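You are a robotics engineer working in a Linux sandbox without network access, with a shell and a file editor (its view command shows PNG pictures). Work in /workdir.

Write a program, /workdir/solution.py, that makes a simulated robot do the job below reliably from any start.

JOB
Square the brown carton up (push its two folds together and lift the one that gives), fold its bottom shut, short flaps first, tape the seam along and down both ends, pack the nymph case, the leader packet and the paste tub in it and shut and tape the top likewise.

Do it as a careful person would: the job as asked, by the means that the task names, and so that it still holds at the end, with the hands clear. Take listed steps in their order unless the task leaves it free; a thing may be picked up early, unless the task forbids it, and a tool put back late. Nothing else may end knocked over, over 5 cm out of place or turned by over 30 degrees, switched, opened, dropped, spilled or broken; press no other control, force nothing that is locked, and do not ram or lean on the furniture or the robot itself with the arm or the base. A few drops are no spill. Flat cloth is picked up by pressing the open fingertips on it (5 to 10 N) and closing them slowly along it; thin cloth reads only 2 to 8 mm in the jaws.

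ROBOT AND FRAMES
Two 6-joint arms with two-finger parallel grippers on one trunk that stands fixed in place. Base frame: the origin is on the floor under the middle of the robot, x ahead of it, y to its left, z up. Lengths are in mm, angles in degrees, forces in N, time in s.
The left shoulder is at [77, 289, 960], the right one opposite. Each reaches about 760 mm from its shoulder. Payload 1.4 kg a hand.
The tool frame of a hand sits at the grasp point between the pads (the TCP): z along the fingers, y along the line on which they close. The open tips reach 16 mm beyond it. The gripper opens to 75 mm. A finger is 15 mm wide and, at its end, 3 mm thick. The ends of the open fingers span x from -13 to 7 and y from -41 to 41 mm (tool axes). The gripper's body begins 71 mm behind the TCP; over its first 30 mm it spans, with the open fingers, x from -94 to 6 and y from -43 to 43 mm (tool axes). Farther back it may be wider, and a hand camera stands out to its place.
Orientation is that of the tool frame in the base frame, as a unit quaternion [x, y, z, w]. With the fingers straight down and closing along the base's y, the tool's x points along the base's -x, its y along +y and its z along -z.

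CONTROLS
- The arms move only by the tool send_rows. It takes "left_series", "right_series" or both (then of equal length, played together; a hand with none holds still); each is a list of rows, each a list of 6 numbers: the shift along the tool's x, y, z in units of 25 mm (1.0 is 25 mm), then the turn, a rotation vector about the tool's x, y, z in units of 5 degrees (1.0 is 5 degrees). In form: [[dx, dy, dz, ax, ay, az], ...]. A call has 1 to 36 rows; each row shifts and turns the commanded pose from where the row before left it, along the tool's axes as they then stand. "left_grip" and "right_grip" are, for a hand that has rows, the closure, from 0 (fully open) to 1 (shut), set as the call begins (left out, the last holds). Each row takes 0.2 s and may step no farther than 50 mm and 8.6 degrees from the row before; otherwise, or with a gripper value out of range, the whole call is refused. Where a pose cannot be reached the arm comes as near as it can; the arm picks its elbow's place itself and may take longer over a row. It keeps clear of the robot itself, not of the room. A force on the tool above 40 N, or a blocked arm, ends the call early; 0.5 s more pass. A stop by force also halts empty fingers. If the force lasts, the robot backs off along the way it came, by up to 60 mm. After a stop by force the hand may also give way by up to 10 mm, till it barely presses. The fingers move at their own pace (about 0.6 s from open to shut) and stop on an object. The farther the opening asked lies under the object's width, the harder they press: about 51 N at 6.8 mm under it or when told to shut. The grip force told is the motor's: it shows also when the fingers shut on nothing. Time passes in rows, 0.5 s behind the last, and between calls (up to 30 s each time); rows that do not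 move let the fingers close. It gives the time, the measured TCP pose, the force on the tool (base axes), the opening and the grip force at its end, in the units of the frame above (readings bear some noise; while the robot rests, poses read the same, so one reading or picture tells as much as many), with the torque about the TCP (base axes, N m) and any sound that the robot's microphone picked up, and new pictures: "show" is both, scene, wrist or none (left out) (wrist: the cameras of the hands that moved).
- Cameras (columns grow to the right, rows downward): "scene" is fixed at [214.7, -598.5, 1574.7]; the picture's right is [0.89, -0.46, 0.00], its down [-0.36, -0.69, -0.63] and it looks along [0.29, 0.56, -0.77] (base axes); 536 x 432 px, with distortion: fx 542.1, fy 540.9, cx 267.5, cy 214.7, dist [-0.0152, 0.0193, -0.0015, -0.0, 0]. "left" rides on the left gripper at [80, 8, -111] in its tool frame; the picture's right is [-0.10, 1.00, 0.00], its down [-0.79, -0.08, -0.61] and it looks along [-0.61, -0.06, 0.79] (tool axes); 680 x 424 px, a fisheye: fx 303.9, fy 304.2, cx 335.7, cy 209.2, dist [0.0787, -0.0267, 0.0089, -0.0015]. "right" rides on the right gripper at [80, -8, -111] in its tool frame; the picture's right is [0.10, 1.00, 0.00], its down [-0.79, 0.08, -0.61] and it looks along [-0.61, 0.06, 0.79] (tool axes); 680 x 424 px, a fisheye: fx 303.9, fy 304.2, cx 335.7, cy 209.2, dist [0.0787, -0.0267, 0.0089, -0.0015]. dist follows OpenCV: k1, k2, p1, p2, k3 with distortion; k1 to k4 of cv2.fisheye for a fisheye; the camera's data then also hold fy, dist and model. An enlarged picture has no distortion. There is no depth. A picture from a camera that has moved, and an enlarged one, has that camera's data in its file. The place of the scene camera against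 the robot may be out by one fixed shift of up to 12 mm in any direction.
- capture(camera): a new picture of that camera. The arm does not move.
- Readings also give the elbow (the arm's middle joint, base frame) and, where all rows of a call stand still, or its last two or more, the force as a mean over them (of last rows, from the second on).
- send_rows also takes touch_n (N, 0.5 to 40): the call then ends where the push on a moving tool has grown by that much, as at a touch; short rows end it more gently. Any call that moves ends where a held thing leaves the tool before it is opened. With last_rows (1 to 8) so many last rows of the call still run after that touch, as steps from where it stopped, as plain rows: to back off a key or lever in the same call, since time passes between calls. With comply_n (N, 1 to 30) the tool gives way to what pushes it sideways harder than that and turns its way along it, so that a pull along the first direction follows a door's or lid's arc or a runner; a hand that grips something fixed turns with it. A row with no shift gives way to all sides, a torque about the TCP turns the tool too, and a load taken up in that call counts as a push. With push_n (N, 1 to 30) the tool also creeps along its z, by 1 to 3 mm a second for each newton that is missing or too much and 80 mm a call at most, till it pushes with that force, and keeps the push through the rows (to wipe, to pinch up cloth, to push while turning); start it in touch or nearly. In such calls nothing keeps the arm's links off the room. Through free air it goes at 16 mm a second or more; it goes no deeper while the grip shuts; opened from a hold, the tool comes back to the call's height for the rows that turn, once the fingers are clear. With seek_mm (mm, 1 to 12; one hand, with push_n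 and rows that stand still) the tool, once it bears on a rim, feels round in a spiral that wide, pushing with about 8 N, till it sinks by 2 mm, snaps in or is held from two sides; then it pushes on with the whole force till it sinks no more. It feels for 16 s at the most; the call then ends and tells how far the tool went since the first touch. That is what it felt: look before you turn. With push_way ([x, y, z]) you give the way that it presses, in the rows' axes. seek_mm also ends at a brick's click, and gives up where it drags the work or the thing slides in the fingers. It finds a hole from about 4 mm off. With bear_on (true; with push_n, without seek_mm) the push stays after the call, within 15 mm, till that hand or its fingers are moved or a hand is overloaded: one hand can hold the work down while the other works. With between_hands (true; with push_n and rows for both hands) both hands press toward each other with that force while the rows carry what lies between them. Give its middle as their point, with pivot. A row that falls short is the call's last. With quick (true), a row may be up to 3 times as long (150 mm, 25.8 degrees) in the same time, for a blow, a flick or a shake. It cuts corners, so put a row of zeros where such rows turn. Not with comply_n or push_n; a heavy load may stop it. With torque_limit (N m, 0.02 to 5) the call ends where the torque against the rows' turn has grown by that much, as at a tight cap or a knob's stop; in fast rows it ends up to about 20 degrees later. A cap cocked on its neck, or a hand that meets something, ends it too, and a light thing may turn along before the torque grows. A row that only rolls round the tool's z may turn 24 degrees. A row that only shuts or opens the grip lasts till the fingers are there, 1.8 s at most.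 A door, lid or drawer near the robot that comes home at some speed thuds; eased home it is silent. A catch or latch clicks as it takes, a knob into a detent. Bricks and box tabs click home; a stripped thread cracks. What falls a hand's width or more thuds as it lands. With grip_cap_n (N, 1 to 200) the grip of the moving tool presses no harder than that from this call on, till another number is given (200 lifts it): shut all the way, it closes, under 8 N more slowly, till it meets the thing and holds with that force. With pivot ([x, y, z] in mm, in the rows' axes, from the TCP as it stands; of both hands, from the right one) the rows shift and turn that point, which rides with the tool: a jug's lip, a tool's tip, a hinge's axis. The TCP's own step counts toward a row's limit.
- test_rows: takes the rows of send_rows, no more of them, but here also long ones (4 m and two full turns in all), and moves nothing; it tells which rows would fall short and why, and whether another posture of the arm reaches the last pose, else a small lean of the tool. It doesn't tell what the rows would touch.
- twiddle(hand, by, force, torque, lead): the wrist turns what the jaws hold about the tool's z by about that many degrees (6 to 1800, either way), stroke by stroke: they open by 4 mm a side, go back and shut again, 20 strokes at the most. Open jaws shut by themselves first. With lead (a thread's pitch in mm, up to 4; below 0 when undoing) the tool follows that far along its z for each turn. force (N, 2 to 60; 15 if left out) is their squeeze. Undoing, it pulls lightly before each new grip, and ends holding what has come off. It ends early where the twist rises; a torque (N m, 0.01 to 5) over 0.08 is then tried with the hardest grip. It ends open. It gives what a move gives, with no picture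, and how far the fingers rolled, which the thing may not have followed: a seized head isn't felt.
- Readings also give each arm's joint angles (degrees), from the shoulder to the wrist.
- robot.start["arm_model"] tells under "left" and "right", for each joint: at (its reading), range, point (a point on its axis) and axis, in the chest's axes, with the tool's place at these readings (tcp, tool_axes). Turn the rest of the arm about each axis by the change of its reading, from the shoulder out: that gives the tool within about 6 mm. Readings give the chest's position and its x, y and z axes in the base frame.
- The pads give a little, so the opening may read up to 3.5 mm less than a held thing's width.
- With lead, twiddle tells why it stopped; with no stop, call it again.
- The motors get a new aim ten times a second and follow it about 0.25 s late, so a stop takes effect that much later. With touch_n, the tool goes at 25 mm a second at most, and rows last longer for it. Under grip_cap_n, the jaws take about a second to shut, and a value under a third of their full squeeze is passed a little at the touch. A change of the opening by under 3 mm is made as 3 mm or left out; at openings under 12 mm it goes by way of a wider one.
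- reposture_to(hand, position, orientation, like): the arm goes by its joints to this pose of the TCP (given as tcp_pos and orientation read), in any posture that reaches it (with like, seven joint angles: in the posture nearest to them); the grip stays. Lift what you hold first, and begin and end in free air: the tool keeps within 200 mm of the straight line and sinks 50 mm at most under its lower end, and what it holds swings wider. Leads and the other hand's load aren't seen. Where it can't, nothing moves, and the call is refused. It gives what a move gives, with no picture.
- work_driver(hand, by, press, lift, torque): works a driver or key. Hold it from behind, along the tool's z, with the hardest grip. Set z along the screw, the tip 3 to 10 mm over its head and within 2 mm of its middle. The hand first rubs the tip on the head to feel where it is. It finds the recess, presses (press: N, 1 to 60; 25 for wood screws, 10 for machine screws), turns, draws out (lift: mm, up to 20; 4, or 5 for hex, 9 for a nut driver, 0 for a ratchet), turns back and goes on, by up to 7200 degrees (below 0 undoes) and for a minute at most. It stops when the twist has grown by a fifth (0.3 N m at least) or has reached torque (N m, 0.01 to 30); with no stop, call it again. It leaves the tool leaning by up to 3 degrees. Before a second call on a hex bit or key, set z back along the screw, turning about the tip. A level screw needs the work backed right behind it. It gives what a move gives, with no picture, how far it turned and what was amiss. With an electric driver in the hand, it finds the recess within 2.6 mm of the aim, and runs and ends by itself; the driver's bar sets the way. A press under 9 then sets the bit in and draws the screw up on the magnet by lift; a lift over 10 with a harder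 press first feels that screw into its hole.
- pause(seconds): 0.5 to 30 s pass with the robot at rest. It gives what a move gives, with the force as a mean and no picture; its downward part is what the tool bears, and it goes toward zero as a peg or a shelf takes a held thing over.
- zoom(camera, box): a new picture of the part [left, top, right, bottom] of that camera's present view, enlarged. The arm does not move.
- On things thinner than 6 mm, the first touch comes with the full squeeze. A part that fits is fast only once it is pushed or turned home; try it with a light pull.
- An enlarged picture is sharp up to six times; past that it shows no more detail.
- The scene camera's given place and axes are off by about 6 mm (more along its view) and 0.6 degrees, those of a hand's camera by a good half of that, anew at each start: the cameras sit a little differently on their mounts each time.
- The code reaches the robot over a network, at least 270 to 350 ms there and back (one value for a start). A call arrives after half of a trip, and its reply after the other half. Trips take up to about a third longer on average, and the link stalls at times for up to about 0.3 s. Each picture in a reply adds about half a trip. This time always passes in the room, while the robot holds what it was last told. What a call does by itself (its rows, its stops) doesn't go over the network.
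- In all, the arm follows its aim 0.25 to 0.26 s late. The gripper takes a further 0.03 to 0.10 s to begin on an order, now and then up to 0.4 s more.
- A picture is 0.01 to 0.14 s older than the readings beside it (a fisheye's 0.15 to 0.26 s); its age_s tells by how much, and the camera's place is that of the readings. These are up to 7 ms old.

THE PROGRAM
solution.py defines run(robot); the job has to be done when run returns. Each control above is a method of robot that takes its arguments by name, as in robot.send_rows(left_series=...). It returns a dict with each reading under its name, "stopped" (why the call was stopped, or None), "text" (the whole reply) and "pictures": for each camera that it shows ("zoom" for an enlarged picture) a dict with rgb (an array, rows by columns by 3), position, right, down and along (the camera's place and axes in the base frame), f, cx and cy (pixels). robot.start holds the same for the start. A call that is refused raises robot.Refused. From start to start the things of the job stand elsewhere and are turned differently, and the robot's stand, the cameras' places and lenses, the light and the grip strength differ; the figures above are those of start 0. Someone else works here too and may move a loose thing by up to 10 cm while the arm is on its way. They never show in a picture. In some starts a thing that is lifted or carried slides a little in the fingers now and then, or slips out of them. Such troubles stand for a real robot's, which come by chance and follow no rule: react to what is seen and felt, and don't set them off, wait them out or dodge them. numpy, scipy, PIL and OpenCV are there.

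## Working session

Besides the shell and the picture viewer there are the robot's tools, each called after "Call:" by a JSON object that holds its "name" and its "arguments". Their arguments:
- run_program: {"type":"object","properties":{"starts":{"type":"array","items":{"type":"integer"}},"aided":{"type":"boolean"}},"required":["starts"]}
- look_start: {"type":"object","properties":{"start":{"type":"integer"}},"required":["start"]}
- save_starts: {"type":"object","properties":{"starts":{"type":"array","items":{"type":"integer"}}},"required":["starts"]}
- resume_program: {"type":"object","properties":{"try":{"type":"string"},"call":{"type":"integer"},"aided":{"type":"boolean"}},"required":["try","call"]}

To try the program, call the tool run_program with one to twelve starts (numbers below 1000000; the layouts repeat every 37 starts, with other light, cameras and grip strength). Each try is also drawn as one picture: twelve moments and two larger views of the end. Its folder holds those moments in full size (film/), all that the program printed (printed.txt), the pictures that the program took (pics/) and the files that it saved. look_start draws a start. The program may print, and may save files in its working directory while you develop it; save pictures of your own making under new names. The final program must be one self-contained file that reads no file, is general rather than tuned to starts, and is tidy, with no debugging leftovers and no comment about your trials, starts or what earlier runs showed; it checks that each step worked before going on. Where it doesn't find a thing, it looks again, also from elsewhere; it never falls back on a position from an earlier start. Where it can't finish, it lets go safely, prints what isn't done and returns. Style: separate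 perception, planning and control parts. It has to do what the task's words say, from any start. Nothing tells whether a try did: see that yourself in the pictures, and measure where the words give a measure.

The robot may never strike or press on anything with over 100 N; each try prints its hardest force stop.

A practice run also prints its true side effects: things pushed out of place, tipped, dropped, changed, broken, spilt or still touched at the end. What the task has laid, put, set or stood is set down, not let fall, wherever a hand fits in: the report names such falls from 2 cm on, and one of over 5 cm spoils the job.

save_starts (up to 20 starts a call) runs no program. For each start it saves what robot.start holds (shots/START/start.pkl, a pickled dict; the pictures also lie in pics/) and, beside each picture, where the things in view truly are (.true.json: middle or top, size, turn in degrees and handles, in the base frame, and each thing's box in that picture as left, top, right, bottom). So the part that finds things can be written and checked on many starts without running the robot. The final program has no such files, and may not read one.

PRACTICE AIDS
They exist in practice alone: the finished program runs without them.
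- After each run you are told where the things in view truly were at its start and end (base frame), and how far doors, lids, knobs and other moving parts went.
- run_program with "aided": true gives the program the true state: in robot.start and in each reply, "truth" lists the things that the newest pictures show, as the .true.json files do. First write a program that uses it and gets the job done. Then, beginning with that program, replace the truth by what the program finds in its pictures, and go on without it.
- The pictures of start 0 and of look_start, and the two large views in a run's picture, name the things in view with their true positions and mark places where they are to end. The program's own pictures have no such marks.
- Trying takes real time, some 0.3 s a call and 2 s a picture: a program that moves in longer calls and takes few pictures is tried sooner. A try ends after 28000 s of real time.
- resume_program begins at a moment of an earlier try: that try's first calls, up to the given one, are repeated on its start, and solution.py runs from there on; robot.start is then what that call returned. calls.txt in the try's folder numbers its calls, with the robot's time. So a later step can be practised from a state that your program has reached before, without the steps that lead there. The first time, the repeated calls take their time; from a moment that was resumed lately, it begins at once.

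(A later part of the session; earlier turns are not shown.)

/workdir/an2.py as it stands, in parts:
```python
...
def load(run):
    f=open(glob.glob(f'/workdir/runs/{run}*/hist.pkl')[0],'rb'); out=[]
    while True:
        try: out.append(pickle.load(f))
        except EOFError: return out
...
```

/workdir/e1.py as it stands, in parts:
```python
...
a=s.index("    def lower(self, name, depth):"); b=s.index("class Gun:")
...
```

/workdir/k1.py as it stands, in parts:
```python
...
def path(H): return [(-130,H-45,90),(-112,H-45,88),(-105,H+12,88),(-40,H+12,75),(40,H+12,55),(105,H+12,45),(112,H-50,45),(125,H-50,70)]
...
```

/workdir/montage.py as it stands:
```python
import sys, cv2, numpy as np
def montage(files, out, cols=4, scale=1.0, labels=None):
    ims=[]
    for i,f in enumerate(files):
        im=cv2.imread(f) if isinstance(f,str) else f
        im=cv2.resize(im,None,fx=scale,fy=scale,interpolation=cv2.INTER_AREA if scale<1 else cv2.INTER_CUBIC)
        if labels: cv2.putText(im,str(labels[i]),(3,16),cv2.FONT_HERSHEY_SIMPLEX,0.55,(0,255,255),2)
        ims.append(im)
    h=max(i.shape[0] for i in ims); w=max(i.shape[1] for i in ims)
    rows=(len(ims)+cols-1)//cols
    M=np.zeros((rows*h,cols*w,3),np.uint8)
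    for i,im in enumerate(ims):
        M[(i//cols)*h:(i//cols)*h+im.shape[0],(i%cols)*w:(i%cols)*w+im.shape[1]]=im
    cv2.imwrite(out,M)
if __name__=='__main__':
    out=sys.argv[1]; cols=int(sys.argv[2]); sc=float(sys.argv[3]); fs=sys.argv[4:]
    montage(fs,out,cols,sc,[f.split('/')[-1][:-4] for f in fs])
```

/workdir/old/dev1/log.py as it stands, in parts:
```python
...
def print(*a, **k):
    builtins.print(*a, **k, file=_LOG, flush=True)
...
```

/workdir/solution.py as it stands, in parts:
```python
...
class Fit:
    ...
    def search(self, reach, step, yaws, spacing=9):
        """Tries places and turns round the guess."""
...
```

View /workdir/view/a.png

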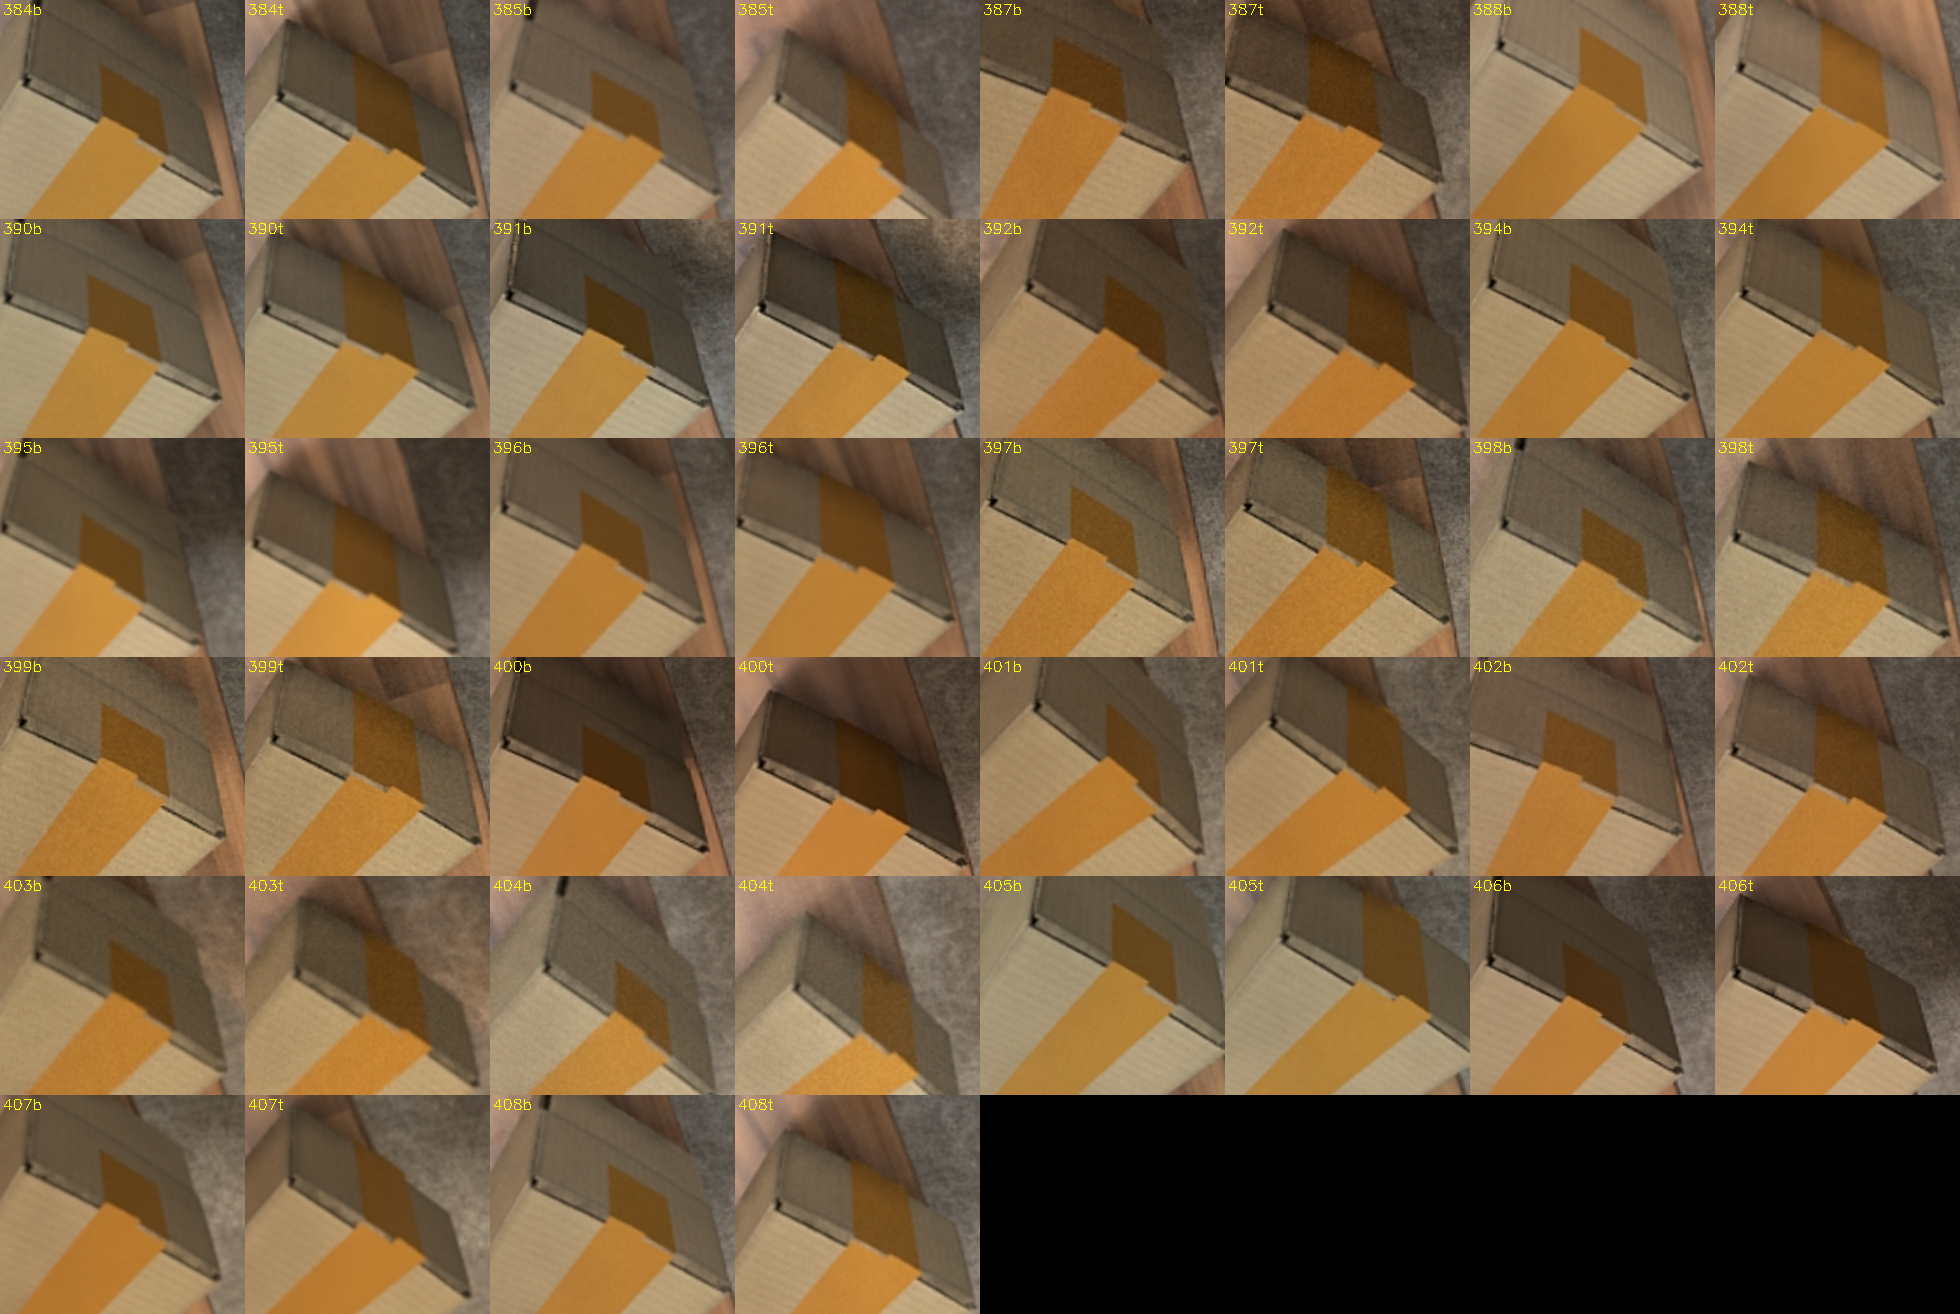

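```bash
cd /workdir; cat > inside.py <<'EOF'
import glob, os, re, sys, cv2, numpy as np
T = []
for run in sys.argv[1:]:
    for d in sorted(glob.glob(f'runs/{run}_start*')):
        P = sorted(glob.glob(d + '/pics/*.png'))[3:]
        s = ''.join(os.path.basename(p).split('_')[1][0] for p in P)
        tape = [m for m in re.finditer('r{12,}lrll', s) if m.start() > 25]
        b = tape[-2].end()
        picks = list(re.finditer('r{3,}', s[b:tape[-1].start()]))
        for k in (b + picks[-1].end() - 1, b + picks[-1].end() + 1):
            im = cv2.imread(P[k])[0:230, 200:480]
            im = np.clip(im * (170 / np.percentile(im, 95)), 0, 255).astype(np.uint8)
            cv2.putText(im, d[-3:], (2, 14), 0, 0.5, (0, 255, 255), 1)
            T.append(im)
while len(T) % 6: T.append(T[0] * 0)
cv2.imwrite('view/a.png', np.vstack([np.hstack(T[i:i + 6]) for i in range(0, len(T), 6)]))
EOF
python3 inside.py 108; F=$(ls runs/108_start401/pics/*.png | sed -n 15,35p); G=$(ls runs/108_start405/pics/*.png | sed -n 78,84p); python3 montage.py view/b.png 7 0.4 $F $G; sed -n 121,164p dev/job.py; sed -n 200,232p dev/job.py
```

```text
    def drag_nearer(self, name):
        """Draws an item that is too far to grasp toward the arm, with the fingertips on its top."""
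        rig, A = self.rig, self.bench.items[name]
        v = self.way_in(name, [name])
        v /= math.ceil(np.linalg.norm(v) / 150)
        log('drag', name, I(pos(A)), I(v), round(self.bench.room(self.outline(name) + v[:2], [name])))  #DEV
        rig.travel({'right': drag_pose(name, A, v, 60)}, {'right': 1})
        rig.settle({'right': drag_pose(name, A, v, 15)})
        rig.drag({'right': [drag_pose(name, shifted(A, t * v), v) for t in np.linspace(0, 1, 7)]}, 7)
        self.bench.items[name] = shifted(A, v)

    def pick(self, name, offset=0.0):
        """Takes an item; returns the hand's pose in the item's frame."""
        rig, bench, width = self.rig, self.bench, SIZE[name][1]
        A = bench.see_item(name)
        for _ in range(8):
            G = item_grasp(name, A, offset)
            if G is None:
                self.drag_nearer(name)
                A = bench.see_item(name)
                continue
            rig.travel({'right': up(G, 60)}, {'right': 0})
            rig.settle({'right': up(G, 45)}, tries=1)
            seen = find([rig.view('right')], name, A)
            if seen is None:
                rig.lift('right', 80)
                A = bench.see_item(name)
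                continue
            moved, A = gap(A, seen), seen
            bench.items[name] = A
            if moved[0] > 20 or moved[1] > 15 or item_grasp(name, A, offset) is None:
                continue
            G = A @ min(item_grasps(name, offset), key=lambda T: gap(A @ T, G)[1])
            rig.settle({'right': up(G, 22)}, tries=1)
            if not rig.go('right', G, step=10) and abs(rig.grip('right', 1, 25) - width) < 6:
                rig.go('right', up(G, 45), carried(G), step=15)
                if self.holding(name):
                    self.held = name, A, inv(A) @ G
                    return inv(A) @ G
            rig.grip('right', 0)
            rig.lift('right', 70)
            A = bench.see_item(name)
        raise Stuck(f'the {name} could not be picked up')

    def set_aside(self, name, zone):
        grasp = self.pick(name)
        B, _ = self.place_for(name, zone, grasp)
        log('aside', name, show(self.bench.items[name]), show(B), round(_))  #DEV
        self.set_down(name, B, grasp)

    def clear(self, zone):
        """Brings all items within reach, but away from where the carton will be handled."""
        bench, items, moved = self.bench, self.bench.items, set()
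        for _ in range(22):
            names = sorted(items, key=lambda n: np.linalg.norm(pos(items[n]) - shoulder('right')))
            grasps = {n: item_grasp(n, items[n], STOWAGE[n][0]) for n in names}
            near, far = [n for n in names if grasps[n] is not None], [n for n in names if grasps[n] is None]
            needed = [zone]
            for k, n in enumerate(far):
                v = self.way_in(n, near + far[:k + 1])
                needed += [self.outline(n) + t * v[:2] for t in np.linspace(0, 1, 6)]
            needed = np.vstack(needed)
            blocking = [n for n in near if distance(self.outline(n), needed) < 12]
            if blocking:
                name = blocking[0]
                if self.place_for(name, needed, inv(items[name]) @ grasps[name])[1] < 18:
                    name = next((n for n in near if n != name and n not in moved), name)
                self.set_aside(name, needed)
                moved.add(name)
            elif far:
                name = far[0]
                bench.see_item(name)
                self.drag_nearer(name)
            else:
                return
            bench.see_item(name)
        raise Stuck('the items could not be brought within reach and out of the way')
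```

View /workdir/view/a.png

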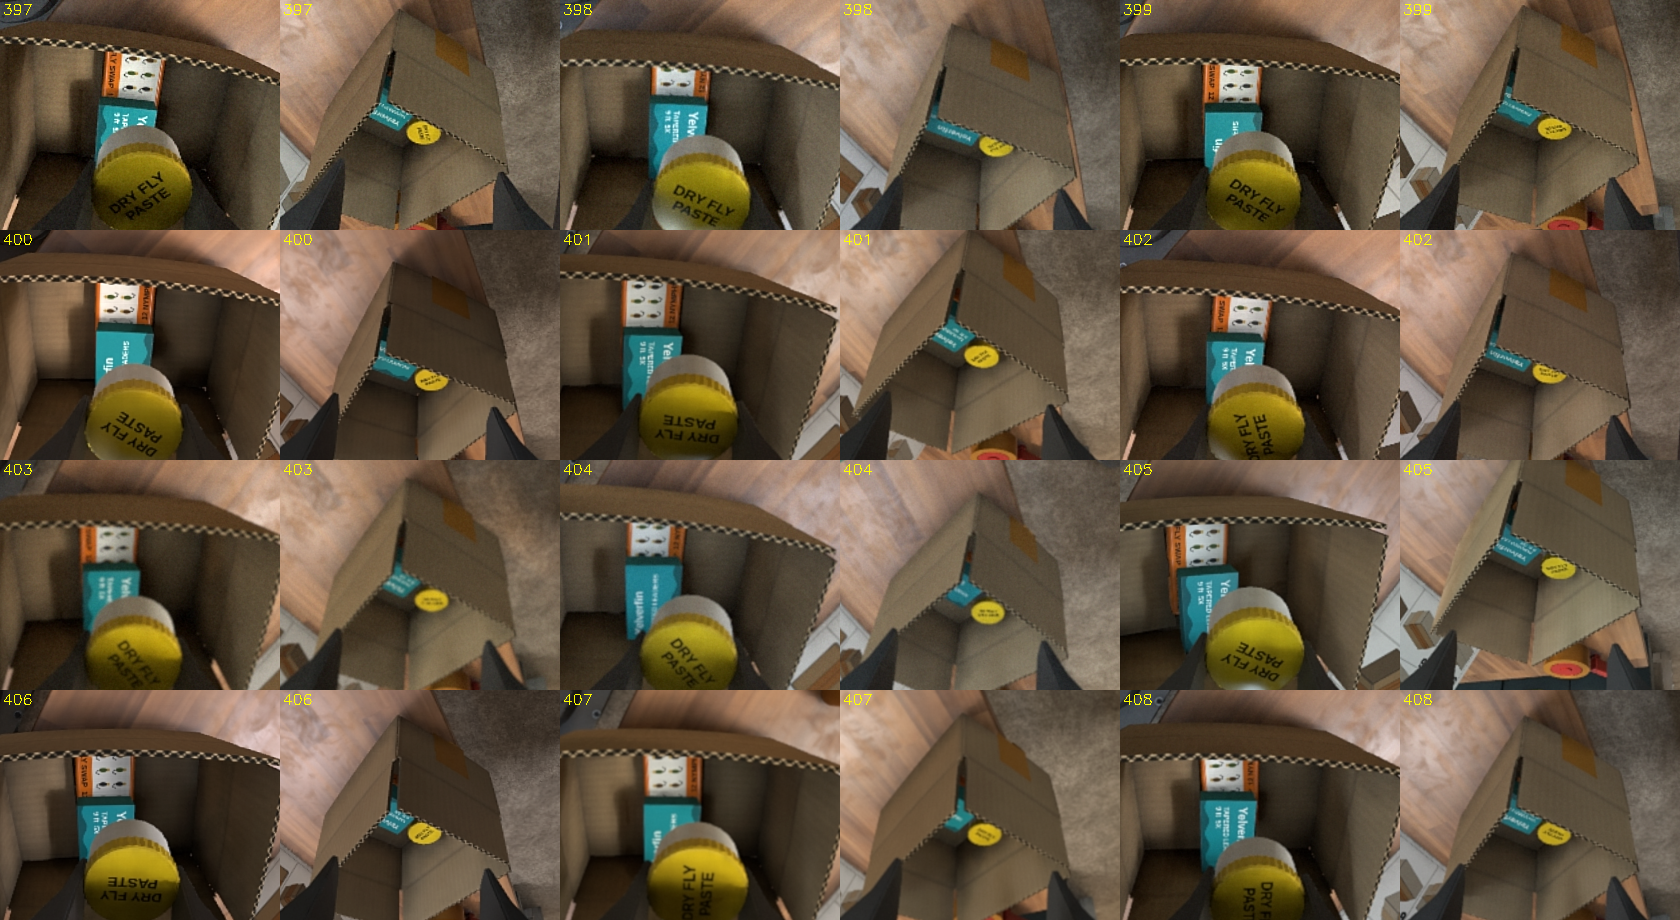

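View /workdir/view/b.png

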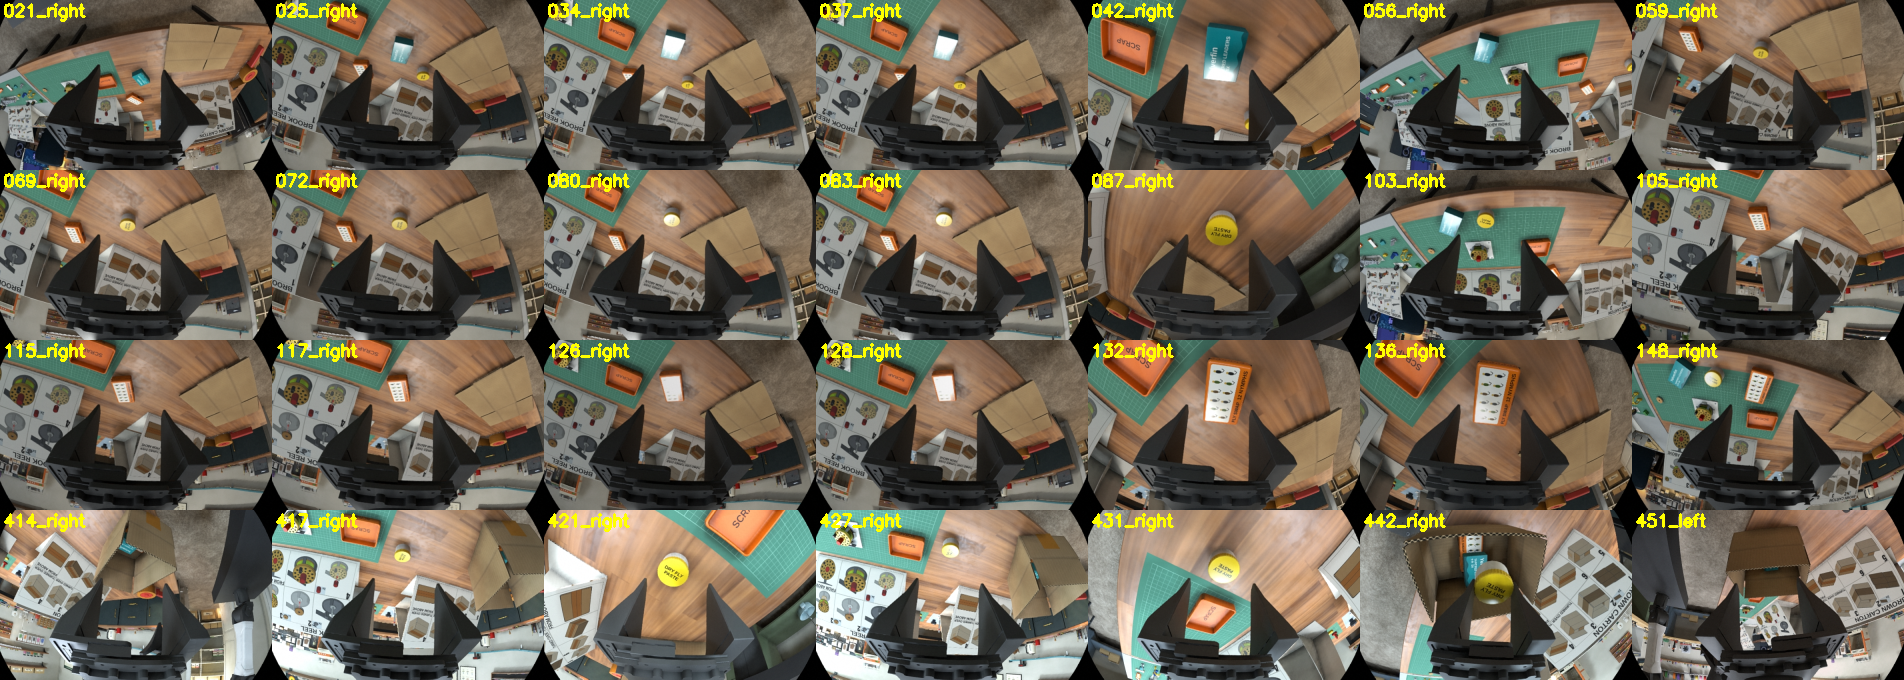

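```bash
cd /workdir; cat > closeups.py <<'EOF'
import glob, os, re, json
for d in sorted(glob.glob('runs/10[78]_start*')):
    P = sorted(glob.glob(d + '/pics/*.png'))[3:]
    s = ''.join(os.path.basename(p).split('_')[1][0] for p in P)
    m = re.search('r{3,}', s)
    out = []
    for k in range(m.start(), m.end()):
        j = json.load(open(P[k][:-3] + 'json'))
        if j['position'][2] < 925:
            n, nx = (int(os.path.basename(P[i])[:3]) for i in (k, k + 1))
            out.append(f"({j['position'][0]:.0f},{j['position'][1]:.0f})+{nx - n}")
    print(d[-3:], ' '.join(out))
EOF
python3 closeups.py; diff solution.py old/final_v4.py && diff solution.py runs/108_start408/solution.py && echo unchanged; grep -nE "open\(|truth|pickle|json|imwrite|#DEV|\blog\(|np\.(load|save)" solution.py; grep -n "print(" solution.py; grep -n "^import\|^from" solution.py; wc -l solution.py
```

```text
384 (315,-236)+15 (432,-228)+15 (527,-305)+14
385 (361,-188)+17 (331,-41)+16 (423,-178)+11 (427,-182)+14
387 (350,-278)+15
388 (285,-247)+14 (480,-313)+17
390 (468,-320)+14
391 (442,-87)+17 (400,81)+16 (436,-150)+5 (434,-154)+15
392 (343,-108)+14 (440,-189)+15 (538,-178)+13
394 (334,-122)+15 (340,-134)+16 (511,-231)+16
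395 (437,-258)+15
396 (408,-279)+15
397 (206,-225)+16
398 (450,-150)+15 (424,-150)+14
399 (273,-263)+15 (261,-184)+16
400 (243,-85)+14 (367,-64)+14
401 (430,-188)+14 (545,-180)+16 (452,-231)+4 (448,-231)+12
402 (325,-117)+15 (442,-204)+15
403 (353,-133)+15 (514,-190)+17 (450,-199)+16
404 (411,21)+14 (455,-184)+16 (495,-195)+3 (495,-192)+14
405 (392,-224)+3 (358,-307)+16 (384,-34)+15
406 (331,-44)+3 (328,-173)+15 (437,-95)+15 (460,-128)+3 (458,-131)+14
407 (346,-272)+14 (420,-394)+17
408 (420,-204)+16
unchanged
317:        logs = np.log(rgb + 10)
1015:    return shifted(F, -X * share * max(0.0, footprint(F, FLAT_SIZE)[:, 0].max() + 12 - back))
1242:    outline, inward = footprint(A, SIZE[name]), heading(shoulder('right') - pos(A))
1265:                free = min(room(footprint(B, SIZE[name])), 30)
1279:def footprint(T, size):
1536:    def gun_footprint(self):
1590:        others = [footprint(A, SIZE[n]) for n, A in self.items.items() if n not in beside]
1592:            others.append(footprint(self.flat, FLAT_SIZE))
1594:            others.append(footprint(self.carton.pose, (220, 160)))
1606:        return footprint(self.bench.items[name], SIZE[name])
2014:        y = min(self.bench.gun_footprint()[:, 1].min() - FOLD - 130, 70)
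2020:        swept = [footprint(blend(F, goal, t), FLAT_SIZE) for t in np.linspace(0.3, 1, 8)]
2021:        fingers = footprint(goal @ pose((0, -FOLD - 25, 0)), (90, 60))
2022:        self.items.clear(np.vstack(swept + [fingers, footprint(self.place(TABLE), (310, 240))]))
2409:            print(f'Could not {name}: {trouble}')
2421:    print('Not done: ' + ', '.join(undone) + '.' if undone else 'The carton is packed, shut and taped at both ends.')
6:import collections
7:import contextlib
8:import math
9:import re
11:import cv2
12:import numpy as np
13:from scipy.linalg import block_diag
14:from scipy.spatial.transform import Rotation
2421 solution.py
```

```bash
cd /workdir; F=$(ls runs/107_start385/pics/*.png | sed -n 15,21p); G=$(ls runs/107_start394/pics/*.png | sed -n 10,16p); H=$(ls runs/108_start406/pics/*.png | sed -n 15,21p); K=$(ls runs/108_start405/pics/*.png | sed -n 10,16p); python3 montage.py view/b.png 7 0.4 $F $G $H $K
```

```text
(no output)
```

View /workdir/view/b.png

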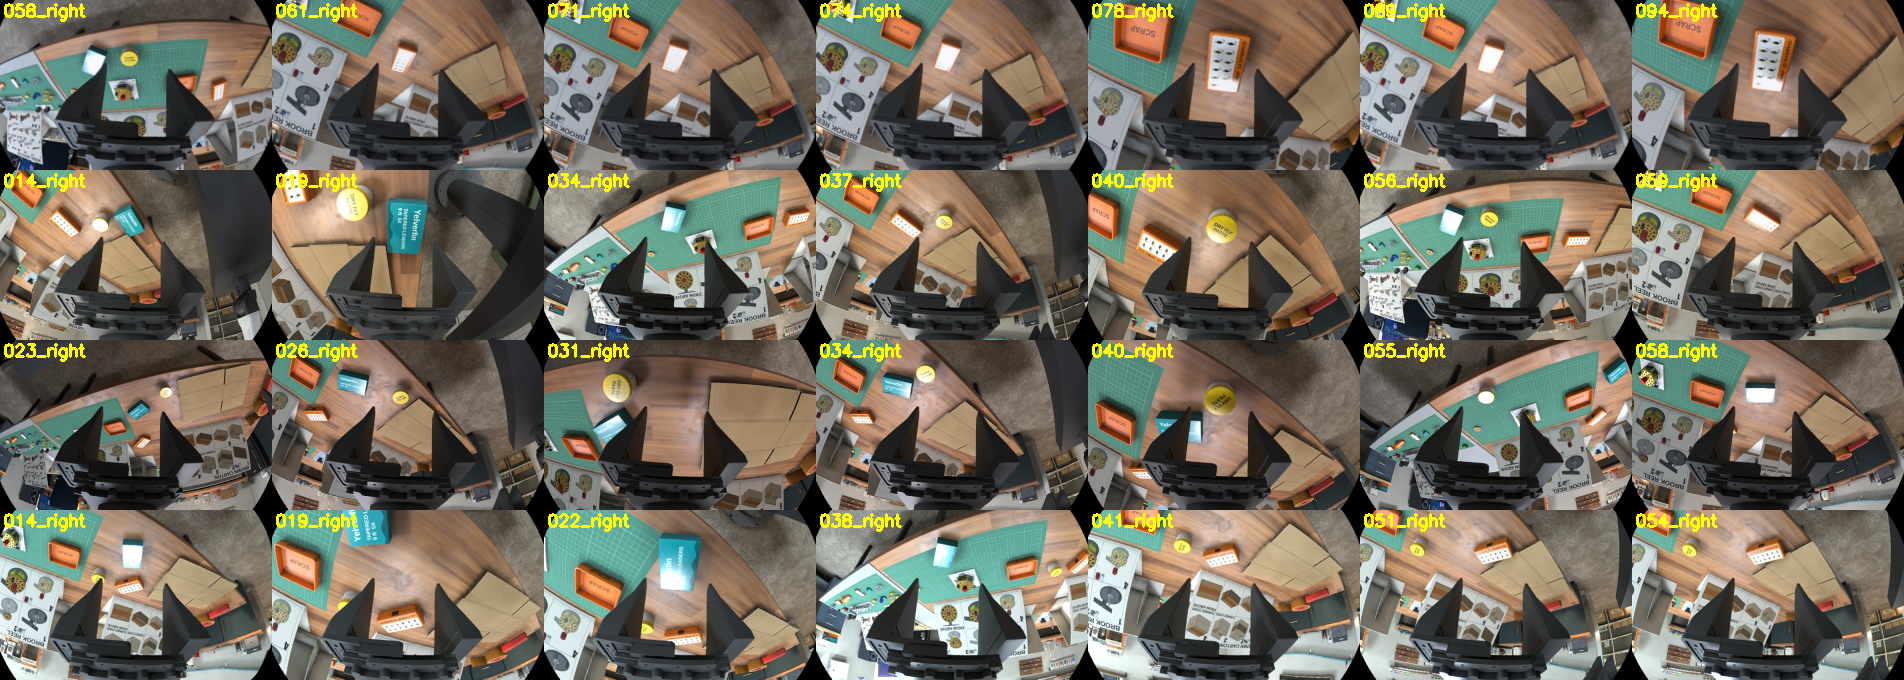

